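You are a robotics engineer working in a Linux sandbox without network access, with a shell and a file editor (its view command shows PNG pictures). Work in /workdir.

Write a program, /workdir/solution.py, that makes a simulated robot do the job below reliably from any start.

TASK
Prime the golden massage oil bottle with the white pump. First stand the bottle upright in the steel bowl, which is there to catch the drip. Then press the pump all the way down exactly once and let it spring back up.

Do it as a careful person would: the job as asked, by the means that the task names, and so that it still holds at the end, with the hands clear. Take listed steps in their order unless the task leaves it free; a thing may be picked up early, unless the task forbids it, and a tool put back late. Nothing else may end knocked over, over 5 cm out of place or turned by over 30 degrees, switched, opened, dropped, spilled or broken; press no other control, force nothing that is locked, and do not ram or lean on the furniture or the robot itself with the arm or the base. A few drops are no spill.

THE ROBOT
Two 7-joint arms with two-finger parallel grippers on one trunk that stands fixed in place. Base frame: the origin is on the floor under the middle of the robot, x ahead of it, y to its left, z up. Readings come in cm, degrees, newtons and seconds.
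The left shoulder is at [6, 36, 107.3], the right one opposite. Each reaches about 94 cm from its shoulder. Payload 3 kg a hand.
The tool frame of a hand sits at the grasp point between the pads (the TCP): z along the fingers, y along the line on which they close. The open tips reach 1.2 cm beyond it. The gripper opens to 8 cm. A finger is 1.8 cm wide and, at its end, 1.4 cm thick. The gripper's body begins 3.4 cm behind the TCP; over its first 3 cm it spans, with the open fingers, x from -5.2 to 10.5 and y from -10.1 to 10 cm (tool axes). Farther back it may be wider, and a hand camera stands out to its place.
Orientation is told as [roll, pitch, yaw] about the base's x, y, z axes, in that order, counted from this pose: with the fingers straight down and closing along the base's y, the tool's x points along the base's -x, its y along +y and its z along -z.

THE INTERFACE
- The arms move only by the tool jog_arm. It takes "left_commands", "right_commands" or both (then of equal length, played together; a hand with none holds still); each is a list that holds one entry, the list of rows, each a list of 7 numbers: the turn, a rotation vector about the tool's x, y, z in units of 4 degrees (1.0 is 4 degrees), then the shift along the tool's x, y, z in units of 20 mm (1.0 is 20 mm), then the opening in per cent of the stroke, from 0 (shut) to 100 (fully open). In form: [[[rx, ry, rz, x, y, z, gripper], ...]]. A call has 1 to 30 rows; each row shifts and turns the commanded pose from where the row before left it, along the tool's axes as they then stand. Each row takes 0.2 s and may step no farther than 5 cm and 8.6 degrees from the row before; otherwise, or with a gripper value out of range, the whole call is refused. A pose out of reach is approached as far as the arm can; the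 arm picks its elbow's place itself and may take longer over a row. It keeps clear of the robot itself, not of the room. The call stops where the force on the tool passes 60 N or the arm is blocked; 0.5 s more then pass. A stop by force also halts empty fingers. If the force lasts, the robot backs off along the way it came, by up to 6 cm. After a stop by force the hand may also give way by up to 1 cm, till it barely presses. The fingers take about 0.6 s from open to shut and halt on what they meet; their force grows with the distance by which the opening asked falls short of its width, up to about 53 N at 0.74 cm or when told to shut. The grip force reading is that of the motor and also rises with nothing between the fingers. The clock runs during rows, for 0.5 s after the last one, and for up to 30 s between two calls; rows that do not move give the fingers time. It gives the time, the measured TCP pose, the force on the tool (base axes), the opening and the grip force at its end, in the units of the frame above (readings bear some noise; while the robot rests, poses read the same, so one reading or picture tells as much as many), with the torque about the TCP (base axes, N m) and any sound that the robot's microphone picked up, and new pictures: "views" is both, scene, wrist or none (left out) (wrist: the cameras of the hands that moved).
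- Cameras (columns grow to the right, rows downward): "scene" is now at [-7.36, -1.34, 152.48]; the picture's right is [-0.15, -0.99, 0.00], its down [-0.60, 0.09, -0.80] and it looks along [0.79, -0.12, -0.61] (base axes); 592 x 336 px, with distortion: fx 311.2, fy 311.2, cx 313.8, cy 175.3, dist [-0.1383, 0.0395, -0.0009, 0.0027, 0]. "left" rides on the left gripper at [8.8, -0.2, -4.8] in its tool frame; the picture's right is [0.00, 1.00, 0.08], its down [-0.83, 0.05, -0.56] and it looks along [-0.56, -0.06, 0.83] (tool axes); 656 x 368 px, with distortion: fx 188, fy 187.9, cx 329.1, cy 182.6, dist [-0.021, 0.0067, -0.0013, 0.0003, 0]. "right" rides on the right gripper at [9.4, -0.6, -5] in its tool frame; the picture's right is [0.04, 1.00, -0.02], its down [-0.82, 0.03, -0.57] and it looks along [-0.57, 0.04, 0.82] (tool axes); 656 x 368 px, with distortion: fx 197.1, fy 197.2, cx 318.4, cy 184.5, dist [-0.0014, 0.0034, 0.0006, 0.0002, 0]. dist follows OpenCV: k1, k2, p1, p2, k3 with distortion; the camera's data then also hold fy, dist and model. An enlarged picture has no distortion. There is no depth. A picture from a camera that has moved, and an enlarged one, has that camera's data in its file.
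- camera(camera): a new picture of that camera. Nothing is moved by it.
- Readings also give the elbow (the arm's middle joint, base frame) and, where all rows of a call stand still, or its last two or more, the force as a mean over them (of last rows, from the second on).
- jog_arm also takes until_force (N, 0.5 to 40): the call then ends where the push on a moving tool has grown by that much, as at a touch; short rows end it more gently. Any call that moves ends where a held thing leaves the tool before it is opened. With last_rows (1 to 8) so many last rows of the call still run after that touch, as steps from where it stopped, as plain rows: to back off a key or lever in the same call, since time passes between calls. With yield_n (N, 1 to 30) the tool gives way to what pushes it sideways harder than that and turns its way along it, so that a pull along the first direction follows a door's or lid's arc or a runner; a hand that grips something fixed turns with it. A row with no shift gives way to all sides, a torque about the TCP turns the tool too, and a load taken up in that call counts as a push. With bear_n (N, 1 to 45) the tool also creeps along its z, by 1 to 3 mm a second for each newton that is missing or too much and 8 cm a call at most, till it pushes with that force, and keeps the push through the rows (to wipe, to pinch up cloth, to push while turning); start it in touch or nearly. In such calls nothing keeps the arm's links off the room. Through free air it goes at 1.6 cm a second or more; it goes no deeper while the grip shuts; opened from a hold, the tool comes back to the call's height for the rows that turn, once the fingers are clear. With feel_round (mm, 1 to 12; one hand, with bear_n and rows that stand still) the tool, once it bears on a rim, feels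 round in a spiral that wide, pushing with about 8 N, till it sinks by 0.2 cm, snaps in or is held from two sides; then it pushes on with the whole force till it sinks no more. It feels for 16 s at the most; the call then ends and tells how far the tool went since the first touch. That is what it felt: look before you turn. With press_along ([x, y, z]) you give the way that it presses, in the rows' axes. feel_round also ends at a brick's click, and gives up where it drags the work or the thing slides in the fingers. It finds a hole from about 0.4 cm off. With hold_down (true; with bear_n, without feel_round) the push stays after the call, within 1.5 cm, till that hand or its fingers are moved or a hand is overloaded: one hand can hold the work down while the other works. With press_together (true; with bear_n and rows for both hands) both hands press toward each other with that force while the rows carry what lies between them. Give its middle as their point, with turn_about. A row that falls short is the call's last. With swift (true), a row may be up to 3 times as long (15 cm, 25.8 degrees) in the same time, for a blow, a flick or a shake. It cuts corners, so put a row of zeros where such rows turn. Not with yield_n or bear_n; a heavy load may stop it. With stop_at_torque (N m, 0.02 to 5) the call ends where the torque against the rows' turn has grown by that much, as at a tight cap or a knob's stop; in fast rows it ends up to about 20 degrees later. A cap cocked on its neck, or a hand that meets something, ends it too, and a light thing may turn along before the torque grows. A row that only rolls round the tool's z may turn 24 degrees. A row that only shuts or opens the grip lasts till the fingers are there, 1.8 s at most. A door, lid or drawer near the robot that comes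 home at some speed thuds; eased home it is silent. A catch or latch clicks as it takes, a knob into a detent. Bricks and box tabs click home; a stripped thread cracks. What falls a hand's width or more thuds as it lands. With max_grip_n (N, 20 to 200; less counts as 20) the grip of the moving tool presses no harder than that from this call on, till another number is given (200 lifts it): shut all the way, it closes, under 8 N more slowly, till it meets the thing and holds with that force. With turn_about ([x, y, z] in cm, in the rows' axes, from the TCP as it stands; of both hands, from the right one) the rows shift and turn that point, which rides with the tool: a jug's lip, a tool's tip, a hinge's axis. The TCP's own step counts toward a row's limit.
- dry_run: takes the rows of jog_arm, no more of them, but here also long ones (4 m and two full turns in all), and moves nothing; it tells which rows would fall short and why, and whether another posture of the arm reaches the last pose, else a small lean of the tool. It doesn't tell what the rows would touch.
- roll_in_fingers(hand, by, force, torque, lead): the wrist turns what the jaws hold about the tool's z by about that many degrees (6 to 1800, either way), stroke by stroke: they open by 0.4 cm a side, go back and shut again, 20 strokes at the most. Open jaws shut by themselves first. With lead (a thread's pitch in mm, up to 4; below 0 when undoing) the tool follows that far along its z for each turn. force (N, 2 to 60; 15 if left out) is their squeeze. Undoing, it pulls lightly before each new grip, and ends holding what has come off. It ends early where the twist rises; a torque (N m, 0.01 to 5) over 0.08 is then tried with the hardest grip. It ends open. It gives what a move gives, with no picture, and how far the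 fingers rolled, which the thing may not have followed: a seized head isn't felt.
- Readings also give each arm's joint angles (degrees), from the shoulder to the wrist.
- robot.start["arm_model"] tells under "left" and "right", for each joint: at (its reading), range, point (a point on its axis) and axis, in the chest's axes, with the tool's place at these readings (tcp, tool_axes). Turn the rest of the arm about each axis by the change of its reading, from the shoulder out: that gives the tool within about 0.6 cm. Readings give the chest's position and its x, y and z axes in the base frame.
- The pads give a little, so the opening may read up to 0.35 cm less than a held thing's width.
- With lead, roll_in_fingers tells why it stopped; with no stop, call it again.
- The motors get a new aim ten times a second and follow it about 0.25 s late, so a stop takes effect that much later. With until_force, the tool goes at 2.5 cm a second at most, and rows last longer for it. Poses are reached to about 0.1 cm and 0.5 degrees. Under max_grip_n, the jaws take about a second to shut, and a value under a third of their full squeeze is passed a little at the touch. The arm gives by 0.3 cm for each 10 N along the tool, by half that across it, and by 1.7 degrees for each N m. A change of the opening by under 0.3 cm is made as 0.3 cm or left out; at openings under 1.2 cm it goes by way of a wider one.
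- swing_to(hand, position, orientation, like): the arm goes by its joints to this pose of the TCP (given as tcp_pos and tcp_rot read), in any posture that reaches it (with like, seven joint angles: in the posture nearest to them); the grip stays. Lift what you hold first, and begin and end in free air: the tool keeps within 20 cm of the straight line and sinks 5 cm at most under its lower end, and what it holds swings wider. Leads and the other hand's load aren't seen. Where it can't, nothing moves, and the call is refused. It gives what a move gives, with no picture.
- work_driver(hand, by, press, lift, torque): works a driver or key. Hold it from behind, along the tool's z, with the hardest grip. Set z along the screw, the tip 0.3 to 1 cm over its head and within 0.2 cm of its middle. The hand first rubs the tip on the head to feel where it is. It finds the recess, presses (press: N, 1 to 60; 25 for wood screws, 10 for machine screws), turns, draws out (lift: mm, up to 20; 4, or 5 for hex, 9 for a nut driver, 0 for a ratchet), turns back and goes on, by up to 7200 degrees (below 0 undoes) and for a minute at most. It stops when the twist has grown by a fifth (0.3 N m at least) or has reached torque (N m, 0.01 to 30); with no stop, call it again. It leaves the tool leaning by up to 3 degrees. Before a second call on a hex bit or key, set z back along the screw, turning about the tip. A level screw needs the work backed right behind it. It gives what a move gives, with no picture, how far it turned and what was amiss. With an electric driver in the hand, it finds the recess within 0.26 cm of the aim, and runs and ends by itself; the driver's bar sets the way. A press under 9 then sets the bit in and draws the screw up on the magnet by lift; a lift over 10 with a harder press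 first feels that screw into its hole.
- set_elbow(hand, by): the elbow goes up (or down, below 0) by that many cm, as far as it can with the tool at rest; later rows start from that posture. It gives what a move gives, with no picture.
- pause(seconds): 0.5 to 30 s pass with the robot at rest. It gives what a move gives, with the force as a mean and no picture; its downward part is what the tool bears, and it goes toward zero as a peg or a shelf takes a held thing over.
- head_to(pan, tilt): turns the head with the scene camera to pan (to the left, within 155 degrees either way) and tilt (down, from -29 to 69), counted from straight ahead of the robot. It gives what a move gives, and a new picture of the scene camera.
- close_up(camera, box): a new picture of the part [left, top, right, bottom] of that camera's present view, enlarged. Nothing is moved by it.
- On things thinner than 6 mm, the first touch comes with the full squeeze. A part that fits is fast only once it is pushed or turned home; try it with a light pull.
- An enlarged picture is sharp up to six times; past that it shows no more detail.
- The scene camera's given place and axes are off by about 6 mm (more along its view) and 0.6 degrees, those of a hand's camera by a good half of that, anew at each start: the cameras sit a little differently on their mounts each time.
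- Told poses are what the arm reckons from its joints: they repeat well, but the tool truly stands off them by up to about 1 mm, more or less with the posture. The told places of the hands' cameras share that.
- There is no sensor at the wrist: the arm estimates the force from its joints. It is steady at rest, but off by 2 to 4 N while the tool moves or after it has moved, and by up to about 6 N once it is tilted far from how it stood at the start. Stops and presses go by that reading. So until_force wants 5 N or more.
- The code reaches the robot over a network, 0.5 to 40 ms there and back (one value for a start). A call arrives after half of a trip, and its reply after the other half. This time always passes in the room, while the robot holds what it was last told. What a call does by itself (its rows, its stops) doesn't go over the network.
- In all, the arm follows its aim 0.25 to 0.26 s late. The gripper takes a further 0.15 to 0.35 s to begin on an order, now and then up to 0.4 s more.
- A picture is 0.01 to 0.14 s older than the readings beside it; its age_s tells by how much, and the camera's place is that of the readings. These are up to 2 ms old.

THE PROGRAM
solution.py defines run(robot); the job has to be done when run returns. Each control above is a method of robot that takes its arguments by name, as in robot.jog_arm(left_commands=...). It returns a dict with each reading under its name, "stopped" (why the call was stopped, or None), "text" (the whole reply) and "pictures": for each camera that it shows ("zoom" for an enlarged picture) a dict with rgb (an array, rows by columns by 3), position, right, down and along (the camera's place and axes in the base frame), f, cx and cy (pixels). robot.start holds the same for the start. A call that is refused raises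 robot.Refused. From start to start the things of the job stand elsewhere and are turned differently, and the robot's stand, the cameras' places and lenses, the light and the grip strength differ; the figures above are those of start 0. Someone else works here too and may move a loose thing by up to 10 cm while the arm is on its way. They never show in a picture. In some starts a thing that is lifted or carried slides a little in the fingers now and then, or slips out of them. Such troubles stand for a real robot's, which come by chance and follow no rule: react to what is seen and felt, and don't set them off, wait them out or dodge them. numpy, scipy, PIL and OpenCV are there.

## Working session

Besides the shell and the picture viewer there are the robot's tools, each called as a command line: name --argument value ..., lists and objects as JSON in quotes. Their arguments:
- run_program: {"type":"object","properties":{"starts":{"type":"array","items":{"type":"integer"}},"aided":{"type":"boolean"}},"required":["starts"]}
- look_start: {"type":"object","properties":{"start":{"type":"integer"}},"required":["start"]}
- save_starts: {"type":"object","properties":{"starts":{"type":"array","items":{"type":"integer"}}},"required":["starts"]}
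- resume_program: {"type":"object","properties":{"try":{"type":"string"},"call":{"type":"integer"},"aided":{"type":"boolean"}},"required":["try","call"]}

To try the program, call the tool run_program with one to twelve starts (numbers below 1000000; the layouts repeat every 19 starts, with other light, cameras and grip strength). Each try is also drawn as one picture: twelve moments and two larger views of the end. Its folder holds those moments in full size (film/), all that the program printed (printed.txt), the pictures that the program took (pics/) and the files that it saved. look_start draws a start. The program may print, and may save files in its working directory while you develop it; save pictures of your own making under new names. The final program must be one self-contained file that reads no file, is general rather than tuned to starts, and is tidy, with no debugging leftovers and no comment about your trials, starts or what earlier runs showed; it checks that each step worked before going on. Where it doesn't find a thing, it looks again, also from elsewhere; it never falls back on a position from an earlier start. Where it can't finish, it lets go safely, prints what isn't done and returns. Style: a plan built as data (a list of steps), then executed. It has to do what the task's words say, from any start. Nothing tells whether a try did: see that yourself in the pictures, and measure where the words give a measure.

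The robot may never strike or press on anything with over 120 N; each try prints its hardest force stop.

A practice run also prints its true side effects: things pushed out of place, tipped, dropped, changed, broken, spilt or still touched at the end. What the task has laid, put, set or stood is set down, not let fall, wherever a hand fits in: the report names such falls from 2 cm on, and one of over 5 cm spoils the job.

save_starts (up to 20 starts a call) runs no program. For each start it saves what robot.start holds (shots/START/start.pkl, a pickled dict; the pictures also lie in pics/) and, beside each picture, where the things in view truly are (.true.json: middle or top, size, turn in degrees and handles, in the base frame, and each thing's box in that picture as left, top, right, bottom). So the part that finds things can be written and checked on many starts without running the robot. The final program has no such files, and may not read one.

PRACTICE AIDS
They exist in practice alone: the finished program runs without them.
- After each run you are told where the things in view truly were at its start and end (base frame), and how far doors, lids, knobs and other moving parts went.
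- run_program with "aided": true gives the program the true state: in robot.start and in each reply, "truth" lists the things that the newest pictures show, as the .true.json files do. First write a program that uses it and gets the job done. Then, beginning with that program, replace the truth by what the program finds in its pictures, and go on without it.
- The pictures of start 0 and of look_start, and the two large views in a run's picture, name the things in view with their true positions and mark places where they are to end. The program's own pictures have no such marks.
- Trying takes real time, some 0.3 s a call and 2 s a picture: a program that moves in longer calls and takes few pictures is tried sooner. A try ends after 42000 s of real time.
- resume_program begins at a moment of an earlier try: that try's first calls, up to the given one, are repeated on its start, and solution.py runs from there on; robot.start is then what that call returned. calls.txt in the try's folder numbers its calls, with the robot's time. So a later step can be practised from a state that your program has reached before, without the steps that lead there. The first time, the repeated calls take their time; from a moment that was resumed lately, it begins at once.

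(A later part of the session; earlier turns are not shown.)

run_program --starts '[0]' --aided true

```text
start 0: the program ran to its end; ended at 7 s after 7 calls; force stops 0; side effects: none; picture: runs/002_start0/film.png
truly, at the start (base frame, cm): massage oil bottle middle [71.1, 3.8, 97.7], turned 70.0 degrees; rinsing bowl middle [79.5, -12.2, 94.4], turned 69.0 degrees; massage oil pump middle [71.7, 3.6, 107.7], slid to -0.0 (shut 0.0, open 1.3); massage stone middle [73.0, -32.9, 92.2], turned 105.0 degrees; measuring jug middle [75.5, 23.6, 98.1], turned -38.0 degrees; massage stone middle [74.6, -40.8, 92.4], turned 105.0 degrees; stone tray middle [75.1, -44.5, 91.6], turned 99.0 degrees
truly, at the end (base frame, cm): massage oil bottle middle [71.1, 3.8, 97.7], turned 70.0 degrees; rinsing bowl middle [79.5, -12.2, 94.4], turned 69.0 degrees; massage oil pump middle [71.7, 3.6, 107.7], slid to -0.0 (shut 0.0, open 1.3); measuring jug middle [75.5, 23.6, 98.1], turned -38.0 degrees; paraffin bath power switch middle [89.5, -9.0, 95.1], turned to -7.0 degrees (shut -7.0, open 7.0); paraffin bath lid middle [102.1, -3.6, 104.5], turned to -0.0 degrees (shut 0.0, open 92.0); oil bowl middle [90.8, 18.9, 92.7], turned 66.0 degrees; paraffin bath middle [100.7, -3.6, 97.4], turned -88.0 degrees; massage stone middle [73.0, -32.9, 92.2], turned 105.0 degrees; massage stone middle [74.6, -40.8, 92.4], turned 105.0 degrees; stone tray middle [75.1, -44.5, 91.6], turned 99.0 degrees
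truly, parts that move: massage oil pump slides from 0 (shut) to 13 (open) mm: -0 at the start, -0 to -0 on the way, -0 at the end; paraffin bath power switch turns from -7 (shut) to 7 (open) degrees: -7 at the start, -7 to -7 on the way, -7 at the end; paraffin bath lid turns from 0 (shut) to 92 (open) degrees: -0 at the start, -0 to -0 on the way, -0 at the end
01, 0.0001, 1.0]]
head pan, tilt: [-8.5, 37.3]
[ 59.1   6.8 110.8] (0, -50, -15)
time_s: 3.8
left_tcp_pos: [59.16, 6.71, 110.84]
left_tcp_rot: [-0.5, -50.0, -14.8]
left_wrist_force: [-1.7, 2.7, 1.5]
left_wrist_torque: [-0.35, -0.1, 0.12]
left_width: 8.0
left_gripper_force: 0.0
left_joint angles: [-45.4, -11.0, 68.6, 135.9, -36.5, -1.7, 49.4]
left_elbow: [9.29, 28.4, 138.9]
right_tcp_pos: [58.26, -26.27, 128.06]
right_tcp_rot: [-0.1, -0.1, 0.0]
right_wrist_force: [-0.5, -0.4, 1.7]
right_wrist_torque: [0.16, 0.06, -0.14]
right_width: 8.0
right_gripper_force: 0.0
right_joint angles: [6.4, -3.7, 4.0, 92.0, 0.2, 91.6, 10.4]
right_elbow: [12.11, -34.72, 139.4]
left joints allow a turn about the tool's z of: [280.0, -160.0]
chest position: [-0.0, -0.01, 107.3]
chest axes: [[1.0, 0.0, 0.0], [0.0, 1.0, 0.0001], [0.0, -0.0001, 1.0]]
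head pan, tilt: [-8.5, 37.3]
[ 68.1   3.8 116.8] (0, -20, 0)
time_s: 5.5
left_tcp_pos: [68.03, 3.8, 116.79]
left_tcp_rot: [-0.1, -19.9, -0.1]
left_wrist_force: [-1.8, 0.9, 1.3]
left_wrist_torque: [-0.24, -0.15, 0.24]
left_width: 8.0
left_gripper_force: 0.0
left_joint angles: [-16.3, 23.6, 56.1, 88.8, -34.3, 63.7, 46.3]
left_elbow: [24.1, 34.2, 134.39]
right_tcp_pos: [58.29, -26.32, 128.04]
right_tcp_rot: [-0.1, 0.0, 0.0]
right_wrist_force: [0.0, -0.8, 1.9]
right_wrist_torque: [0.09, -0.13, -0.02]
right_width: 8.0
right_gripper_force: 0.0
right_joint angles: [6.4, -3.7, 4.0, 92.0, 0.2, 91.6, 10.4]
right_elbow: [12.11, -34.72, 139.4]
left joints allow a turn about the tool's z of: [270.0, -80.0]
chest position: [0.02, -0.02, 107.3]
chest axes: [[1.0, -0.0001, -0.0001], [0.0001, 1.0, 0.0001], [0.0001, -0.0001, 1.0]]
head pan, tilt: [-8.5, 37.3]
[ 71.1   3.8 114.8] (0, 0, 0)
time_s: 6.7
left_tcp_pos: [71.05, 3.84, 114.87]
left_tcp_rot: [0.2, -0.2, 0.1]
left_wrist_force: [0.7, 0.3, -0.2]
left_wrist_torque: [-0.12, -0.06, 0.33]
left_width: 8.0
left_gripper_force: 0.2
left_joint angles: [0.7, 44.2, 49.5, 53.6, -32.4, 93.5, 38.6]
left_elbow: [31.8, 29.41, 126.21]
right_tcp_pos: [58.24, -26.27, 128.06]
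right_tcp_rot: [-0.1, 0.0, 0.0]
right_wrist_force: [0.3, -1.0, 1.2]
right_wrist_torque: [0.06, 0.16, -0.21]
right_width: 8.0
right_gripper_force: 0.0
right_joint angles: [6.4, -3.7, 4.0, 92.0, 0.2, 91.7, 10.4]
right_elbow: [12.11, -34.72, 139.4]
left joints allow a turn about the tool's z of: [250.0, -80.0]
chest position: [-0.03, 0.0, 107.3]
chest axes: [[1.0, 0.0, 0.0003], [0.0, 1.0, -0.0001], [-0.0003, 0.0001, 1.0]]
head pan, tilt: [-8.5, 37.3]
```

```bash
cd /workdir; ls -R runs/002_start0; head -50 runs/002_start0/printed.txt; cat runs/002_start0/calls.txt | cut -c1-200
```

```text
runs/002_start0:
calls.txt
film
film.png
log.pkl
pics
printed.txt
solution.py

runs/002_start0/film:
00_0s.png
01_0s.png
02_0s.png
03_6s.png
04_6s.png
05_6s.png
06_6s.png
07_6s.png
08_6s.png
09_7s.png
10_7s.png
11_7s.png

runs/002_start0/pics:
000_left.json
000_left.png
000_right.json
000_right.png
000_scene.json
000_scene.png
001_zoom.json
001_zoom.png
002_zoom.json
002_zoom.png
003_left.json
003_left.png
004_left.json
004_left.png
005_zoom.json
005_zoom.png
006_left.json
006_left.png
008_left.json
008_left.png
[{'name': 'massage oil bottle', 'centre': [71.1, 3.8, 97.7], 'size': [8.0, 7.8, 13.7], 'yaw': 70.0, 'tilt': 0, 'foot_top_z': [90.9, 104.6]}, {'name': 'rinsing bowl', 'centre': [79.5, -12.2, 94.4], 'size': [17.0, 16.2, 7.1], 'yaw': 69.0, 'tilt': 0, 'foot_top_z': [90.9, 97.9]}, {'name': 'massage oil pump', 'centre': [71.7, 3.6, 107.7], 'handles': [[71.1, 3.8, 108.8]], 'moves': 'slides', 'axis': [0.0, 0.0, -1.0], 'now': -0.0, 'shut_open': [0.0, 1.3]}, {'name': 'massage stone', 'centre': [73.0, -32.9, 92.2], 'size': [6.6, 4.9, 2.3], 'yaw': 105.0, 'tilt': 14, 'foot_top_z': [90.2, 94.2]}, {'name': 'measuring jug', 'centre': [75.5, 23.6, 98.1], 'size': [17.3, 12.0, 14.5], 'yaw': -38.0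, 'tilt': 0, 'foot_top_z': [90.9, 105.4], 'handles': [[81.9, 18.7, 98.9]]}, {'name': 'massage stone', 'centre': [74.6, -40.8, 92.4], 'size': [5.9, 5.3, 2.3], 'yaw': 105.0, 'tilt': 13, 'foot_top_z': [90.4, 94.4]}, {'name': 'stone tray', 'centre': [75.1, -44.5, 91.6], 'size': [34.0, 11.0, 1.4], 'yaw': 99.0, 'tilt': 0, 'foot_top_z': [90.9, 92.3]}]
4.36 times; it has an f, cx and cy of its own
{'position': array([ -7.36,  -1.34, 152.48]), 'right': array([-0.1472, -0.9891,  0.    ]), 'down': array([-0.5993,  0.0892, -0.7955]), 'along': array([ 0.7868, -0.1171, -0.6059]), 'f': 1358.3, 'cx': 536.3, 'cy': 224.2, 'age_s': 0.021, 'rgb': (335, 592, 3)}
[ 49.1   9.8 116.8] (0, -50, -15)
time_s: 2.2
left_tcp_pos: [49.07, 9.81, 116.8]
left_tcp_rot: [0.2, -49.9, -15.0]
left_wrist_force: [0.1, 2.6, 1.8]
left_wrist_torque: [-0.26, -0.01, 0.06]
left_width: 8.0
left_gripper_force: 0.1
left_joint angles: [6.8, -29.9, 23.5, 151.3, -14.9, 8.5, 31.5]
left_elbow: [-3.5, 33.79, 138.51]
right_tcp_pos: [58.28, -26.27, 128.04]
right_tcp_rot: [-0.1, 0.0, 0.0]
right_wrist_force: [0.0, 0.5, 0.7]
right_wrist_torque: [-0.13, 0.08, -0.19]
right_width: 8.0
right_gripper_force: 0.2
right_joint angles: [6.4, -3.7, 4.0, 92.0, 0.2, 91.7, 10.4]
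right_elbow: [12.11, -34.72, 139.4]
left joints allow a turn about the tool's z of: [280.0, -150.0]
chest position: [0.01, 0.0, 107.3]
chest axes: [[1.0, 0.0, -0.0001], [0.0, 1.0, -0.0001], [0.0001, 0.0001, 1.0]]
head pan, tilt: [-8.5, 37.3]
[ 59.1   6.8 110.8] (0, -50, -15)
time_s: 3.8
left_tcp_pos: [59.16, 6.71, 110.84]
left_tcp_rot: [-0.5, -50.0, -14.8]
left_wrist_force: [-1.7, 2.7, 1.5]
left_wrist_torque: [-0.35, -0.1, 0.12]
left_width: 8.0
left_gripper_force: 0.0
left_joint angles: [-45.4, -11.0, 68.6, 135.9, -36.5, -1.7, 49.4]
left_elbow: [9.29, 28.4, 138.9]
right_tcp_pos: [58.26, -26.27, 128.06]
right_tcp_rot: [-0.1, -0.1, 0.0]
right_wrist_force: [-0.5, -0.4, 1.7]
right_wrist_torque: [0.16, 0.06, -0.14]
right_width: 8.0
right_gripper_force: 0.0
right_joint angles: [6.4, -3.7, 4.0, 92.0, 0.2, 91.6, 10.4]
right_elbow: [12.11, -34.72, 139.4]
left joints allow a turn about the tool's z of: [280.0, -160.0]
chest position: [-0.0, -0.01, 107.3]
chest axes: [[1.0, 0.0, 0.0], [0.0, 1.0, 0.0001], [0.0, -0.0001, 1.0]]
head pan, tilt: [-8.5, 37.3]
[ 68.1   3.8 116.8] (0, -20, 0)
time_s: 5.5
left_tcp_pos: [68.03, 3.8, 116.79]
1 0.0 s close_up
2 0.1 s close_up
3 2.2 s jog_arm
4 3.8 s jog_arm
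5 3.8 s close_up
6 5.5 s jog_arm
7 6.7 s jog_arm
```

View /workdir/runs/002_start0/film.png

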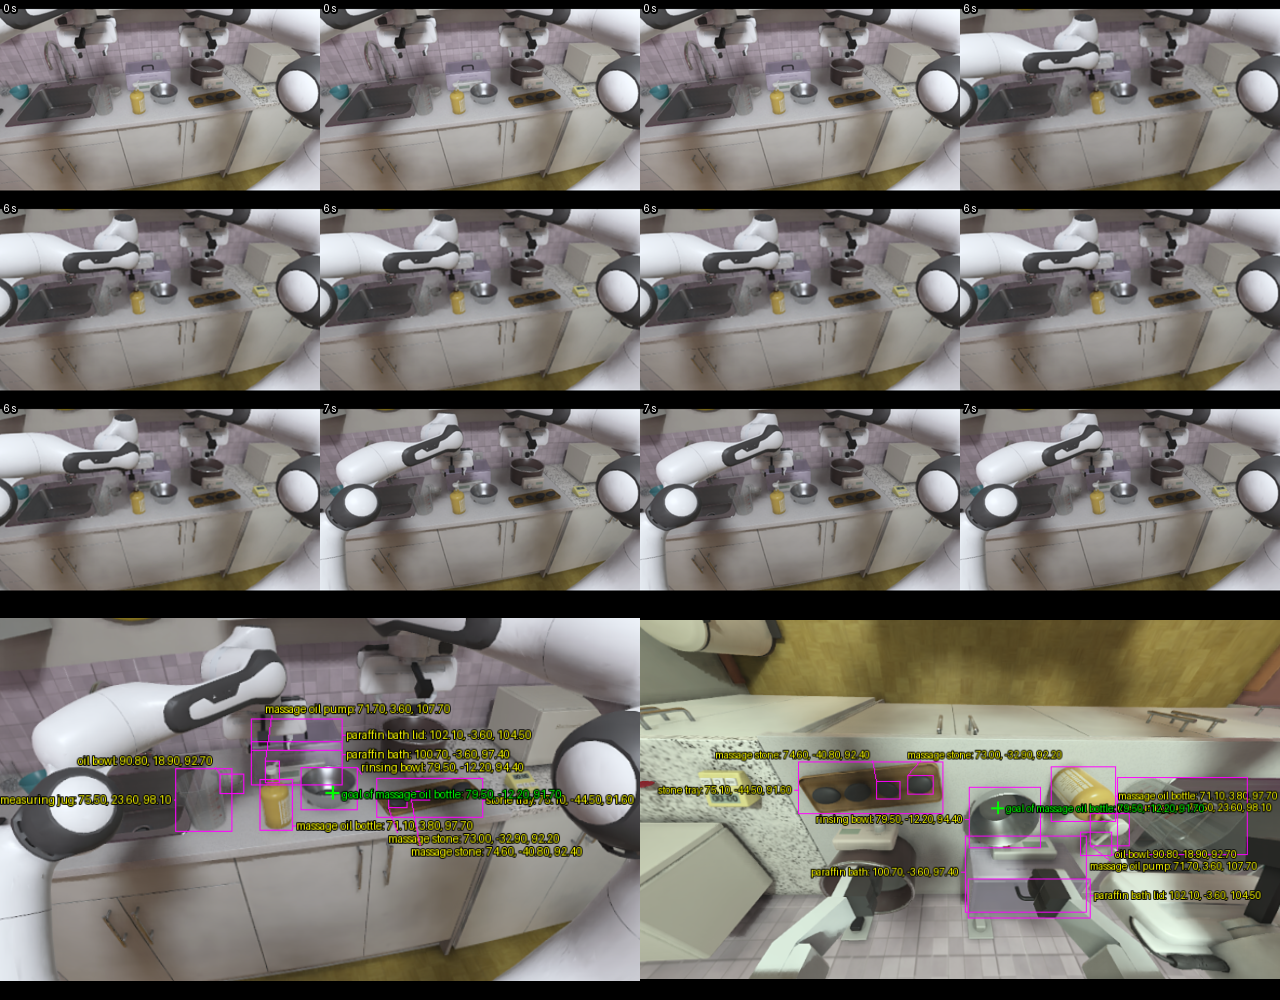

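```bash
cd /workdir; cat > mont.py <<'E'
import sys
from PIL import Image, ImageDraw
def mont(files,out,cols=2,scale=1.0):
    ims=[Image.open(f).convert('RGB') if isinstance(f,str) else Image.fromarray(f) for f in files]
    w=max(i.width for i in ims);h=max(i.height for i in ims)
    W=Image.new('RGB',(w*cols,h*((len(ims)+cols-1)//cols)))
    for i,im in enumerate(ims):
        if isinstance(files[i],str): ImageDraw.Draw(im).text((3,3),files[i][-34:],fill=(255,0,0))
        W.paste(im,((i%cols)*w,(i//cols)*h))
    W.resize((int(W.width*scale),int(W.height*scale)),Image.LANCZOS).save(out)
if __name__=='__main__': mont(sys.argv[4:],sys.argv[1],int(sys.argv[2]),float(sys.argv[3]))
E
python3 mont.py /tmp/m.png 2 1.2 runs/002_start0/pics/00[1-8]*.png
```

```text
(no output)
```

View /tmp/m.png

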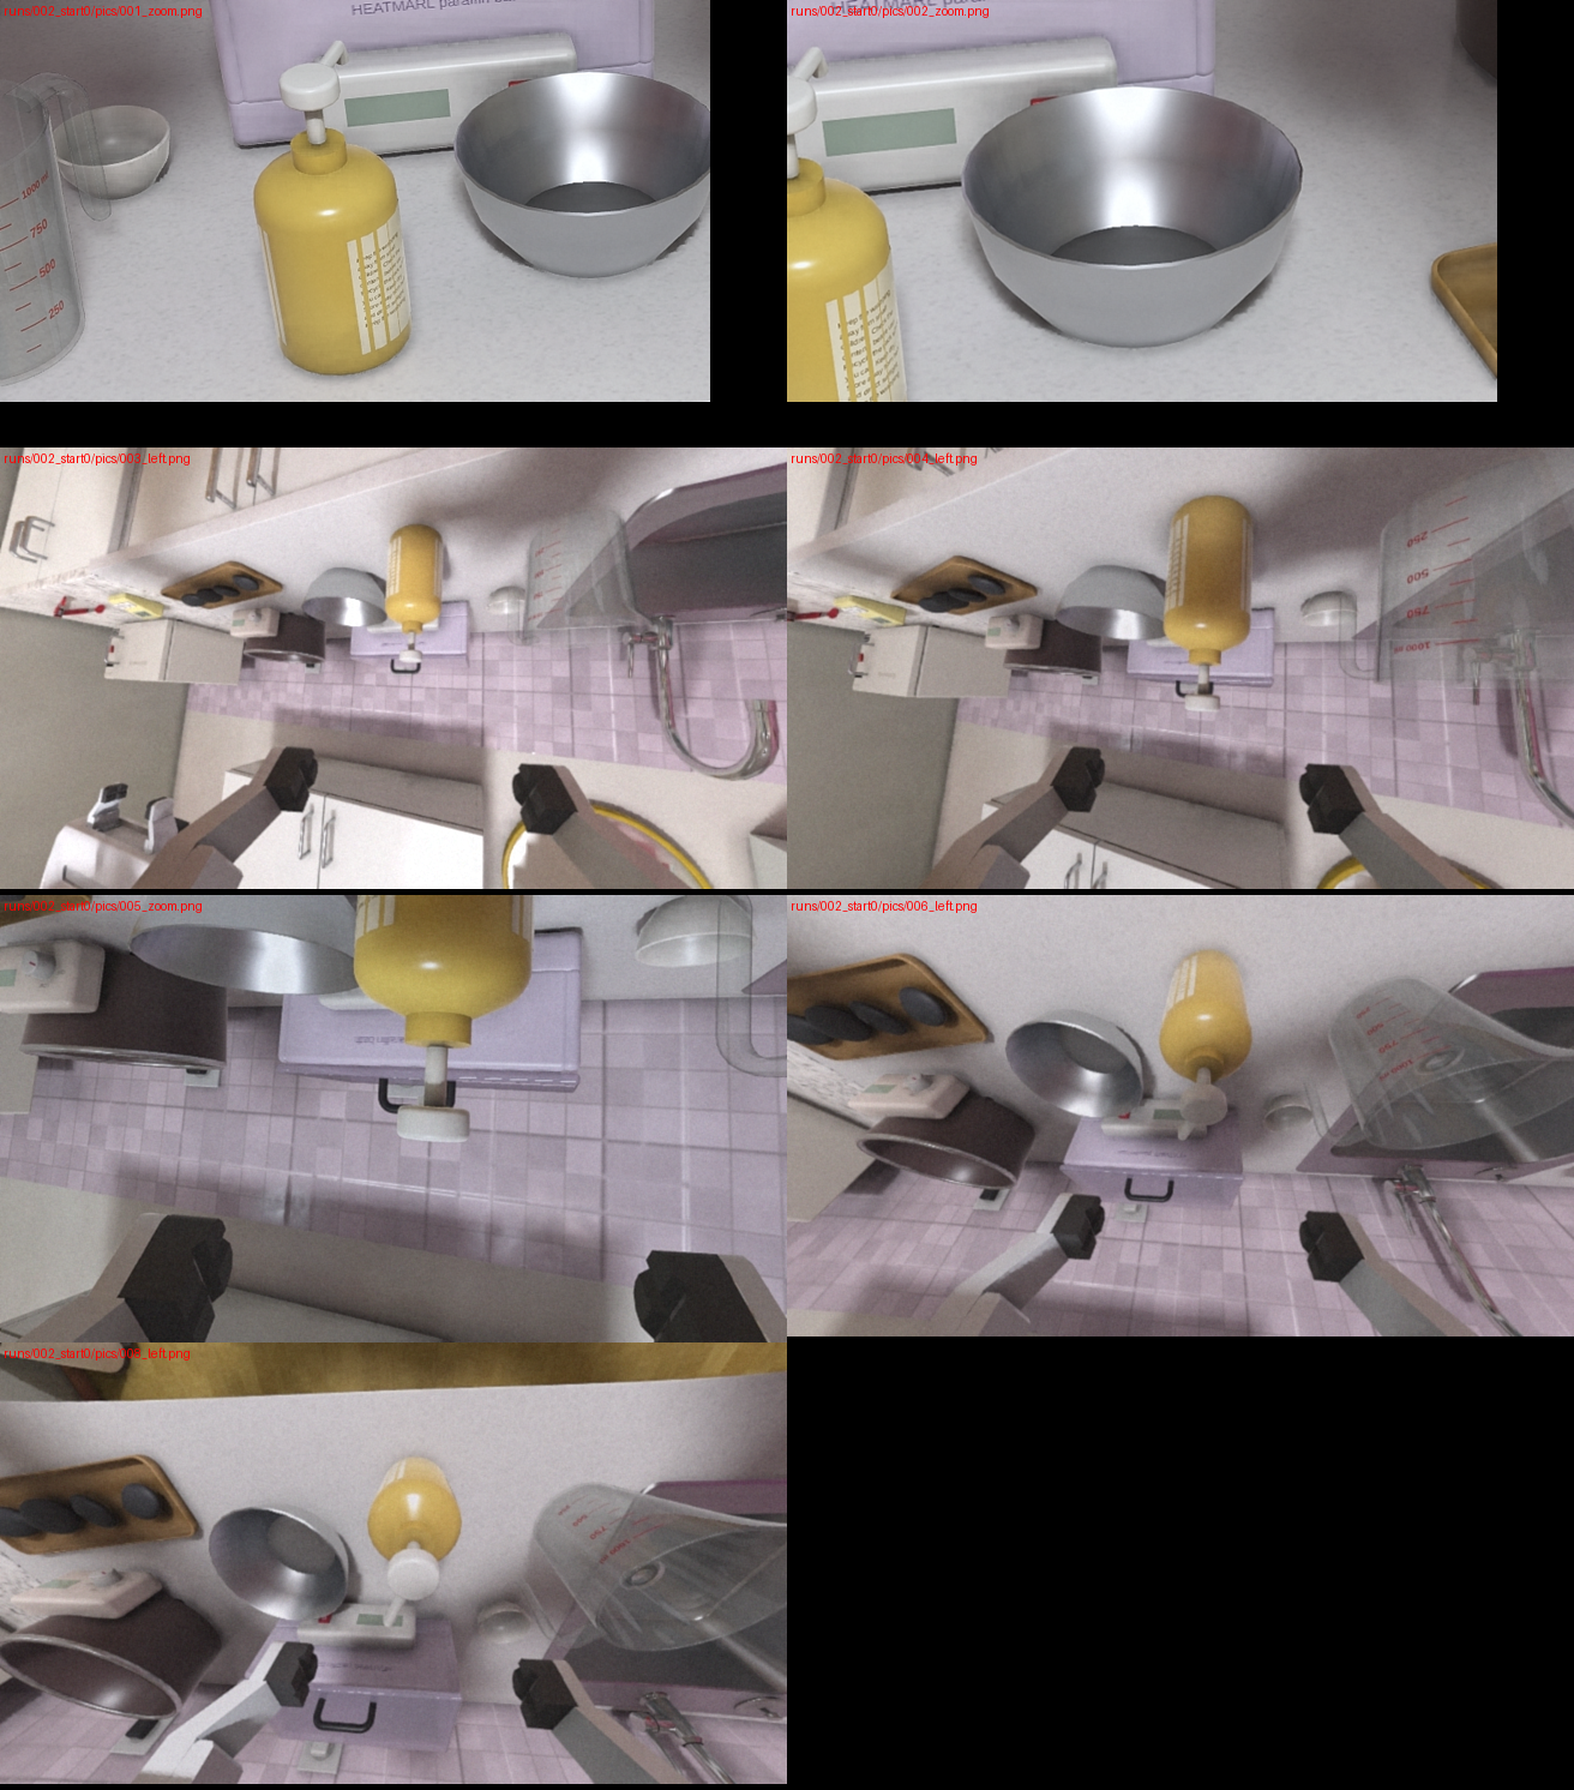

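```bash
cd /workdir; cat > base.py <<'E'
import numpy as np, pickle
from scipy.spatial.transform import Rotation as Rot
R0=np.diag([-1.,1,-1])
def pose(r,h): return np.array(r[h+'_tcp_pos']), Rot.from_euler('xyz',r[h+'_tcp_rot'],degrees=True).as_matrix()@R0
def ori(r,p,y): return Rot.from_euler('xyz',[r,p,y],degrees=True).as_matrix()@R0
def aim(az,tilt,up=True):
    R=ori(0,-tilt,az)
    return R@np.diag([-1.,-1,1]) if up else R
def rows(p0,A,p1,B,g,step=3.,turn=7.):
    p1=np.array(p1,float)
    rv=Rot.from_matrix(A.T@B).as_rotvec()
    n=int(max(1,np.ceil(np.linalg.norm(p1-p0)/step),np.ceil(np.degrees(np.linalg.norm(rv))/turn)))
    out=[]
    for i in range(n):
        Ri=A@Rot.from_rotvec(rv*i/n).as_matrix()
        out.append([*(np.degrees(rv)/n/4),*(Ri.T@(p1-p0)/n/2),g])
    return [[list(map(float,r)) for r in out]]
def proj(c,P):
    d=np.asarray(P,float)-c['position']
    z=d@c['along'];x=d@c['right']/z;y=d@c['down']/z
    if 'dist' in c:
        k1,k2,p1,p2,k3=c['dist'];r2=x*x+y*y;k=1+r2*(k1+r2*(k2+r2*k3))
        x,y=x*k+2*p1*x*y+p2*(r2+2*x*x),y*k+p1*(r2+2*y*y)+2*p2*x*y
    return np.stack([c['f']*x+c['cx'],c.get('fy',c['f'])*y+c['cy']],-1)
def zoom(robot,cam,P,rad,pic=None):
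    c=pic or robot.camera(camera=cam)['pictures'][cam]
    u,v=proj(c,P); s=c['f']*rad/((np.array(P)-c['position'])@c['along'])
    H,W=c['rgb'].shape[:2]
    return robot.close_up(camera=cam,box=[int(max(0,u-s)),int(max(0,v-s)),int(min(W,u+s)),int(min(H,v+s))])
E
cat base.py > solution.py; cat >> solution.py <<'E'
def run(robot):
    r=robot.start
    T={t['name']:t for t in r['truth']}
    log=[]
    b=np.array(T['massage oil pump']['handles'][0]); w=np.array(T['rinsing bowl']['centre'])
    def go(h,p1,B,g=100,**k):
        nonlocal r
        p,A=pose(r,h)
        r=robot.jog_arm(**{h+'_commands':rows(p,A,p1,B,g)},**k)
        print(h,np.round(p1,1),r[h+'_tcp_pos'],r[h+'_tcp_rot'],r[h+'_joint angles'],r['stopped'],r[h+'_width'])
    go('left',[45,10,135],ori(0,19,12),12)
    log.append(zoom(robot,'scene',[45.5,10,137],6))
    go('left',[45,10,135],ori(0,19,12)@Rot.from_euler('z',90,degrees=True).as_matrix(),12)
    log.append(zoom(robot,'scene',[45.5,10,139],8))
    go('left',[45,25,130],aim(-20,45))
    p,A=pose(r,'left')
    d=robot.dry_run(left_commands=rows(p,A,[100,-10,110],aim(-20,45),100,step=20,turn=100)); print(d)
    d=robot.dry_run(left_commands=rows(p,A,[70,10,110],aim(-20,45),100,step=20,turn=100)); print(d)
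    go('left',b+[-2,0,15],aim(-20,45),views='wrist'); log.append(r)
    log.append(zoom(robot,'left',b,6,r['pictures']['left']))
    log.append(zoom(robot,'left',w,11,r['pictures']['left']))
    go('left',[45,25,130],aim(-20,45))
    go('right',b+[-5,-14,8],aim(70,45,False),views='wrist'); log.append(r)
    log.append(zoom(robot,'right',b+[0,0,-3],5,r['pictures']['right']))
    log.append(zoom(robot,'right',b+[0,0,-9],11,r['pictures']['right']))
    pickle.dump(log,open('log.pkl','wb'))
E
```

```text
(no output)
```

run_program --starts '[0]' --aided true

```text
start 0: the program ran to its end; ended at 18 s after 16 calls; force stops 0; side effects: none; picture: runs/003_start0/film.png
truly, at the start (base frame, cm): massage oil bottle middle [71.1, 3.8, 97.7], turned 70.0 degrees; rinsing bowl middle [79.5, -12.2, 94.4], turned 69.0 degrees; massage oil pump middle [71.7, 3.6, 107.7], slid to -0.0 (shut 0.0, open 1.3); massage stone middle [73.0, -32.9, 92.2], turned 105.0 degrees; measuring jug middle [75.5, 23.6, 98.1], turned -38.0 degrees; massage stone middle [74.6, -40.8, 92.4], turned 105.0 degrees; stone tray middle [75.1, -44.5, 91.6], turned 99.0 degrees
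truly, at the end (base frame, cm): massage oil bottle middle [71.1, 3.8, 97.7], turned 70.0 degrees; rinsing bowl middle [79.5, -12.2, 94.4], turned 69.0 degrees; massage oil pump middle [71.7, 3.6, 107.7], slid to -0.0 (shut 0.0, open 1.3); paraffin bath power switch middle [89.5, -9.0, 95.1], turned to -7.0 degrees (shut -7.0, open 7.0); massage stone middle [73.0, -32.9, 92.2], turned 105.0 degrees; paraffin bath lid middle [102.1, -3.6, 104.5], turned to -0.0 degrees (shut 0.0, open 92.0); measuring jug middle [75.5, 23.6, 98.1], turned -38.0 degrees; massage stone middle [74.6, -40.8, 92.4], turned 105.0 degrees; paraffin bath middle [100.7, -3.6, 97.4], turned -88.0 degrees; stone tray middle [75.1, -44.5, 91.6], turned 99.0 degrees; stone heater dial middle [84.5, -43.6, 94.9], turned to 0.0 degrees (shut 0.0, open 140.0)
truly, parts that move: massage oil pump slides from 0 (shut) to 13 (open) mm: -0 at the start, -0 to -0 on the way, -0 at the end; paraffin bath power switch turns from -7 (shut) to 7 (open) degrees: -7 at the start, -7 to -7 on the way, -7 at the end; paraffin bath lid turns from 0 (shut) to 92 (open) degrees: -0 at the start, -0 to -0 on the way, -0 at the end; stone heater dial turns from 0 (shut) to 140 (open) degrees: 0 at the start, 0 to 0 on the way, 0 at the end
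, 97.7], 'size': [8.0, 7.8, 13.7], 'yaw': 70.0, 'tilt': 0, 'foot_top_z': [90.9, 104.6]}, {'name': 'rinsing bowl', 'centre': [79.5, -12.2, 94.4], 'size': [17.0, 16.2, 7.1], 'yaw': 69.0, 'tilt': 0, 'foot_top_z': [90.9, 97.9]}, {'name': 'massage oil pump', 'centre': [71.7, 3.6, 107.7], 'handles': [[71.1, 3.8, 108.8]], 'moves': 'slides', 'axis': [0.0, 0.0, -1.0], 'now': -0.0, 'shut_open': [0.0, 1.3]}, {'name': 'massage stone', 'centre': [73.0, -32.9, 92.2], 'size': [6.6, 4.9, 2.3], 'yaw': 105.0, 'tilt': 14, 'foot_top_z': [90.2, 94.2]}, {'name': 'massage stone', 'centre': [74.6, -40.8, 92.4], 'size': [5.9, 5.3, 2.3], 'yaw': 105.0, 'tilt': 13, 'foot_top_z': [90.4, 94.4]}, {'name': 'measuring jug', 'centre': [75.5, 23.6, 98.1], 'size': [17.3, 12.0, 14.5], 'yaw': -38.0, 'tilt': 0, 'foot_top_z': [90.9, 105.4], 'handles': [[81.9, 18.7, 98.9]]}, {'name': 'stone tray', 'centre': [75.1, -44.5, 91.6], 'size': [34.0, 11.0, 1.4], 'yaw': 99.0, 'tilt': 0, 'foot_top_z': [90.9, 92.3]}], 'pictures': {}}
{'stopped': None, 'text': 'every row is in reach', 'every row is in reach': '', 'truth': [{'name': 'massage oil bottle', 'centre': [71.1, 3.8, 97.7], 'size': [8.0, 7.8, 13.7], 'yaw': 70.0, 'tilt': 0, 'foot_top_z': [90.9, 104.6]}, {'name': 'rinsing bowl', 'centre': [79.5, -12.2, 94.4], 'size': [17.0, 16.2, 7.1], 'yaw': 69.0, 'tilt': 0, 'foot_top_z': [90.9, 97.9]}, {'name': 'massage oil pump', 'centre': [71.7, 3.6, 107.7], 'handles': [[71.1, 3.8, 108.8]], 'moves': 'slides', 'axis': [0.0, 0.0, -1.0], 'now': -0.0, 'shut_open': [0.0, 1.3]}, {'name': 'massage stone', 'centre': [73.0, -32.9, 92.2], 'size': [6.6, 4.9, 2.3], 'yaw': 105.0, 'tilt': 14, 'foot_top_z': [90.2, 94.2]}, {'name': 'massage stone', 'centre': [74.6, -40.8, 92.4], 'size': [5.9, 5.3, 2.3], 'yaw': 105.0, 'tilt': 13, 'foot_top_z': [90.4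, 94.4]}, {'name': 'measuring jug', 'centre': [75.5, 23.6, 98.1], 'size': [17.3, 12.0, 14.5], 'yaw': -38.0, 'tilt': 0, 'foot_top_z': [90.9, 105.4], 'handles': [[81.9, 18.7, 98.9]]}, {'name': 'stone tray', 'centre': [75.1, -44.5, 91.6], 'size': [34.0, 11.0, 1.4], 'yaw': 99.0, 'tilt': 0, 'foot_top_z': [90.9, 92.3]}], 'pictures': {}}
left [ 69.1   3.8 123.8] [68.96, 3.73, 123.9] [0.2, 44.9, 159.8] [46.2, 5.5, -19.5, 105.0, -7.3, 25.3, -167.4] None 7.96
left [ 45  25 130] [44.98, 24.98, 129.86] [0.3, 45.3, 160.2] [37.9, -53.7, -16.9, 145.7, -22.3, 42.2, -167.4] None 7.96
right [ 66.1 -10.2 116.8] [66.09, -10.11, 116.82] [-0.2, -45.2, 70.1] [13.8, 3.5, 3.3, 110.1, 49.9, 47.4, -81.9] None 8.0
```

```bash
cd /workdir; cut -c1-700 runs/003_start0/printed.txt | head -4; python3 mont.py /tmp/m.png 2 1.1 $(ls runs/003_start0/pics/*.png | grep -v 000_ | grep -v scene)
```

```text
left [ 45  10 135] [44.93, 10.05, 135.08] [0.2, 18.7, 11.9] [15.5, -0.1, 11.9, 75.3, 13.3, 118.9, 44.3] None 1.0
left [ 45  10 135] [45.1, 9.88, 135.0] [-19.2, -0.4, -78.2] [15.3, 0.1, 11.9, 75.2, 13.9, 118.8, -45.9] None 1.0
left [ 45  25 130] [44.93, 25.04, 129.94] [-0.3, 44.9, 160.3] [37.5, -53.4, -16.4, 145.2, -22.4, 43.0, -167.2] None 7.96
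{'stopped': None, 'text': 'left hand would fall short: row 4 (row 4: the arm is stretched; short by 14.2 cm and 0.0 degrees; no clear posture reaches the last pose from here)', 'left hand would fall short': 'row 4 (row 4: the arm is stretched; short by 14.2 cm and 0.0 degrees; no clear posture reaches the last pose from here)', 'truth': [{'name': 'massage oil bottle', 'centre': [71.1, 3.8, 97.7], 'size': [8.0, 7.8, 13.7], 'yaw': 70.0, 'tilt': 0, 'foot_top_z': [90.9, 104.6]}, {'name': 'rinsing bowl', 'centre': [79.5, -12.2, 94.4], 'size': [17.0, 16.2, 7.1], 'yaw': 69.0, 'tilt': 0, 'foot_top_z': [90.9, 97.9]}, {'name': 'massage oil pump', 'centre': [71.7, 3.6, 107.7], 'handles': [[71.1, 3.8, 1
```

View /tmp/m.png

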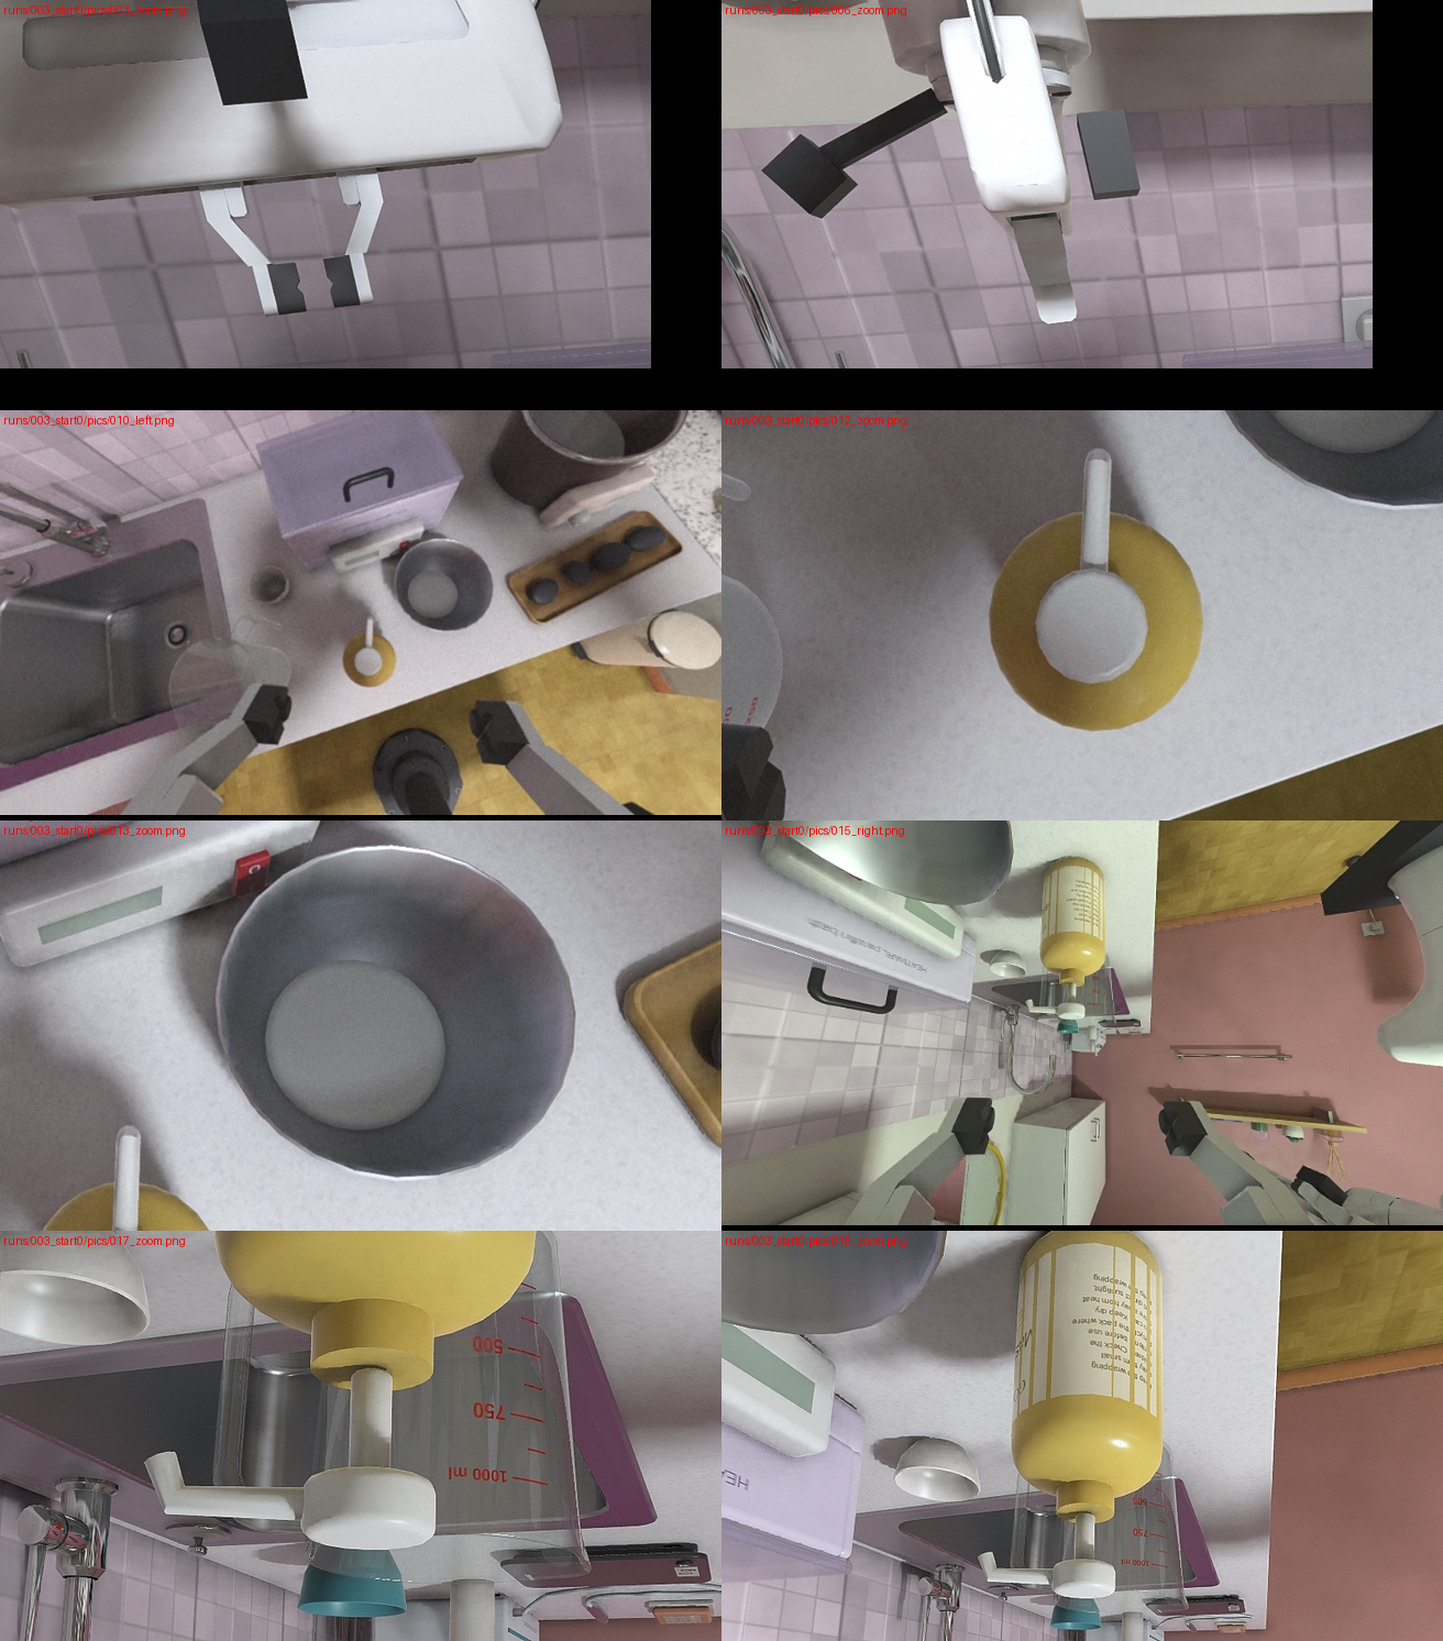

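```bash
cd /workdir; cat > /tmp/b.py <<'E'
import pickle,numpy as np,sys
sys.path.insert(0,'.')
from base import *
from PIL import Image
L=pickle.load(open('runs/003_start0/log.pkl','rb'))
P=[list(l['pictures'].values())[0] for l in L]
def ray(c,u,v): 
    d=c['along']+c['right']*(u-c['cx'])/c['f']+c['down']*(v-c['cy'])/c['f']; return d/np.linalg.norm(d)
def onplane(c,u,v,p,n):
    d=ray(c,u,v); return c['position']+d*((np.array(p)-c['position'])@n)/(d@n)
b=np.array([71.1,3.8,90.9]); n=np.array([np.cos(np.radians(70)),np.sin(np.radians(70)),0]); t=np.array([n[1],-n[0],0])
c=P[6]; print(c['rgb'].shape,c['position'],c['f'])
def m(name,x,y,ox=0,oy=1231,c=c):
    q=onplane(c,(x-ox)/1.1,(y-oy)/1.1,b,n)-b; print(name,round(q@t,2),round(q[2],2))
for a in [('head top L',304,1520),('head top R',436,1520),('head bot L',304,1490),('head bot R',436,1490),('stem L',351,1420),('stem R',391,1420),('collar top L',311,1366),('collar top R',434,1366),('collar bot L',312,1322),('collar bot R',435,1322),('noz top',300,1519),('noz bot',300,1486),('noz end',163,1512),('tip',144,1458),('tip2',174,1452),('body L',214,1240),('body R',534,1240)]: m(*a)
for a in [('bodyL',1012,1430),('bodyR',1162,1430),('bodyL2',1020,1280),('bodyR2',1162,1280)]: m(*a,ox=721.6,c=P[7])
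c=P[3]; print(c['position'])
for nm,x,y,z in [('hL',1037,627,108.8),('hR',1147,627,108.8),('hB',1092,682,108.8),('bL',990,620,101.3),('bR',1203,620,101.3),('bB',1096,731,101.3),('tip',1098,448,107.5)]:
    print(nm,np.round(onplane(c,(x-721.6)/1.1,(y-410.3)/1.1,[0,0,z],np.array([0,0,1.]))-b,2))
c=P[4]; w=np.array([79.5,-12.2,90.9])
for nm,x,y,z in [('L',216,1000,97.95),('R',575,1020,97.95),('T',390,846,97.95),('B',400,1178,97.95),('fL',265,1045,91.3),('fR',446,1045,91.3),('fT',355,960,91.3),('fB',355,1130,91.3)]:
    q=onplane(c,(x)/1.1,(y-820.6)/1.1,[0,0,z],np.array([0,0,1.]))-w;print(nm,np.round(q,2),np.hypot(*q[:2]).round(2))
c=P[0]; p,A=np.array([44.93,10.05,135.08]),ori(.2,18.7,11.9)
for nm,x,y in [('padtipL',306,313),('padtipR',334,307),('padbackL',298,263),('padbackR',325,259),('outL',266,316),('outR',373,301),('fingL',272,262),('fingR',347,255),('kneeL',246,216),('kneeR',343,203),('palmL',242,185),('palmR',338,176)]:
    print(nm,np.round(A.T@(onplane(c,x/1.1,y/1.1,p,A[:,0])-p),2))
c=P[1]; p,A=np.array([45.1,9.88,135.0]),ori(-19.2,-.4,-78.2)
for nm,x,y,yy in [('tipL',1040,322,0),('tipR',1077,319,0),('palmL',990,212,0),('palmR',1070,208,0),('blk1',1095,199,0),('blk2',1139,194,0),('blk3',1078,115,0),('cam1',821,218,0),('cam2',762,171,0),('cam3',857,185,0),('rod',945,110,0)]:
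    print(nm,np.round(A.T@(onplane(c,(x-721.6)/1.1,y/1.1,p,A[:,1])-p),2))
E
python3 /tmp/b.py
```

```text
(373, 656, 3) [ 63.19 -19.93 113.5 ] 967.1
head top L 1.4 16.97
head top R -1.79 16.88
head bot L 1.42 16.23
head bot R -1.78 16.13
stem L 0.33 14.43
stem R -0.65 14.4
collar top L 1.35 13.08
collar top R -1.7 12.97
collar bot L 1.36 11.93
collar bot R -1.71 11.81
noz top 1.49 16.95
noz bot 1.52 16.13
noz end 4.77 16.88
tip 5.3 15.56
tip2 4.59 15.38
body L 3.88 9.84
body R -4.22 9.5
bodyL 3.86 8.59
bodyR -4.25 8.24
bodyL2 3.83 -0.68
bodyR2 -4.31 -1.16
[ 71.75   2.84 133.62]
hL [ 0.17  1.44 17.9 ]
hR [-0.77 -1.64 17.9 ]
hB [-1.78  0.36 17.9 ]
bL [ 0.81  3.83 10.4 ]
bR [-1.57 -3.96 10.4 ]
bB [-4.23  1.14 10.4 ]
tip [ 4.93 -1.92 16.6 ]
L [2.83 7.63 7.05] 8.13
R [-3.52 -8.48  7.05] 9.18
T [ 7.92 -3.51  7.05] 8.66
B [-8.18  2.27  7.05] 8.49
fL [1.3  4.43 0.4 ] 4.62
fR [-1.88 -5.4   0.4 ] 5.72
fT [ 4.6  -2.35  0.4 ] 5.16
fB [-4.96  1.29  0.4 ] 5.13
padtipL [-0.    1.77  2.08]
padtipR [0.   0.75 1.99]
padbackL [-0.    1.64  0.3 ]
padbackR [-0.    0.68  0.26]
outL [-0.    3.18  2.01]
outR [ 0.   -0.68  1.95]
fingL [0.   2.52 0.16]
fingR [ 0.   -0.12  0.21]
kneeL [-0.    3.02 -1.5 ]
kneeR [-0.   -0.38 -1.61]
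palmL [-0.    2.9  -2.55]
palmR [-0.   -0.42 -2.54]
tipL [2.3  0.   1.89]
tipR [0.5  0.   1.98]
palmL [ 3.34  0.   -3.5 ]
palmR [-0.4  -0.   -3.31]
blk1 [-1.68  0.   -3.61]
blk2 [-3.86  0.   -3.63]
blk3 [-1.75  0.   -7.47]
cam1 [10.68 -0.   -3.99]
cam2 [12.46 -0.   -6.19]
cam3 [ 8.78  0.   -5.25]
rod [ 4.16  0.   -8.12]
```

save_starts --starts '[1000,1001,1002,1003,1004,1005,1006,1007,1008,1009,50010,50011,50012,50013,50014,900015,900016,900017,900018,900019]'

```text
shots/1000: start.pkl, pics/000_scene.true.json, pics/000_right.true.json, pics/000_left.true.json
shots/1001: start.pkl, pics/000_scene.true.json, pics/000_right.true.json, pics/000_left.true.json
shots/1002: start.pkl, pics/000_scene.true.json, pics/000_right.true.json, pics/000_left.true.json
shots/1003: start.pkl, pics/000_scene.true.json, pics/000_right.true.json, pics/000_left.true.json
shots/1004: start.pkl, pics/000_scene.true.json, pics/000_right.true.json, pics/000_left.true.json
shots/1005: start.pkl, pics/000_scene.true.json, pics/000_right.true.json, pics/000_left.true.json
shots/1006: start.pkl, pics/000_scene.true.json, pics/000_right.true.json, pics/000_left.true.json
shots/1007: start.pkl, pics/000_scene.true.json, pics/000_right.true.json, pics/000_left.true.json
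shots/1008: start.pkl, pics/000_scene.true.json, pics/000_right.true.json, pics/000_left.true.json
shots/1009: start.pkl, pics/000_scene.true.json, pics/000_right.true.json, pics/000_left.true.json
shots/50010: start.pkl, pics/000_scene.true.json, pics/000_right.true.json, pics/000_left.true.json
shots/50011: start.pkl, pics/000_scene.true.json, pics/000_right.true.json, pics/000_left.true.json
shots/50012: start.pkl, pics/000_scene.true.json, pics/000_right.true.json, pics/000_left.true.json
shots/50013: start.pkl, pics/000_scene.true.json, pics/000_right.true.json, pics/000_left.true.json
shots/50014: start.pkl, pics/000_scene.true.json, pics/000_right.true.json, pics/000_left.true.json
shots/900015: start.pkl, pics/000_scene.true.json, pics/000_right.true.json, pics/000_left.true.json
shots/900016: start.pkl, pics/000_scene.true.json, pics/000_right.true.json, pics/000_left.true.json
shots/900017: start.pkl, pics/000_scene.true.json, pics/000_right.true.json, pics/000_left.true.json
shots/900018: start.pkl, pics/000_scene.true.json, pics/000_right.true.json, pics/000_left.true.json
shots/900019: start.pkl, pics/000_scene.true.json, pics/000_right.true.json, pics/000_left.true.json
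```

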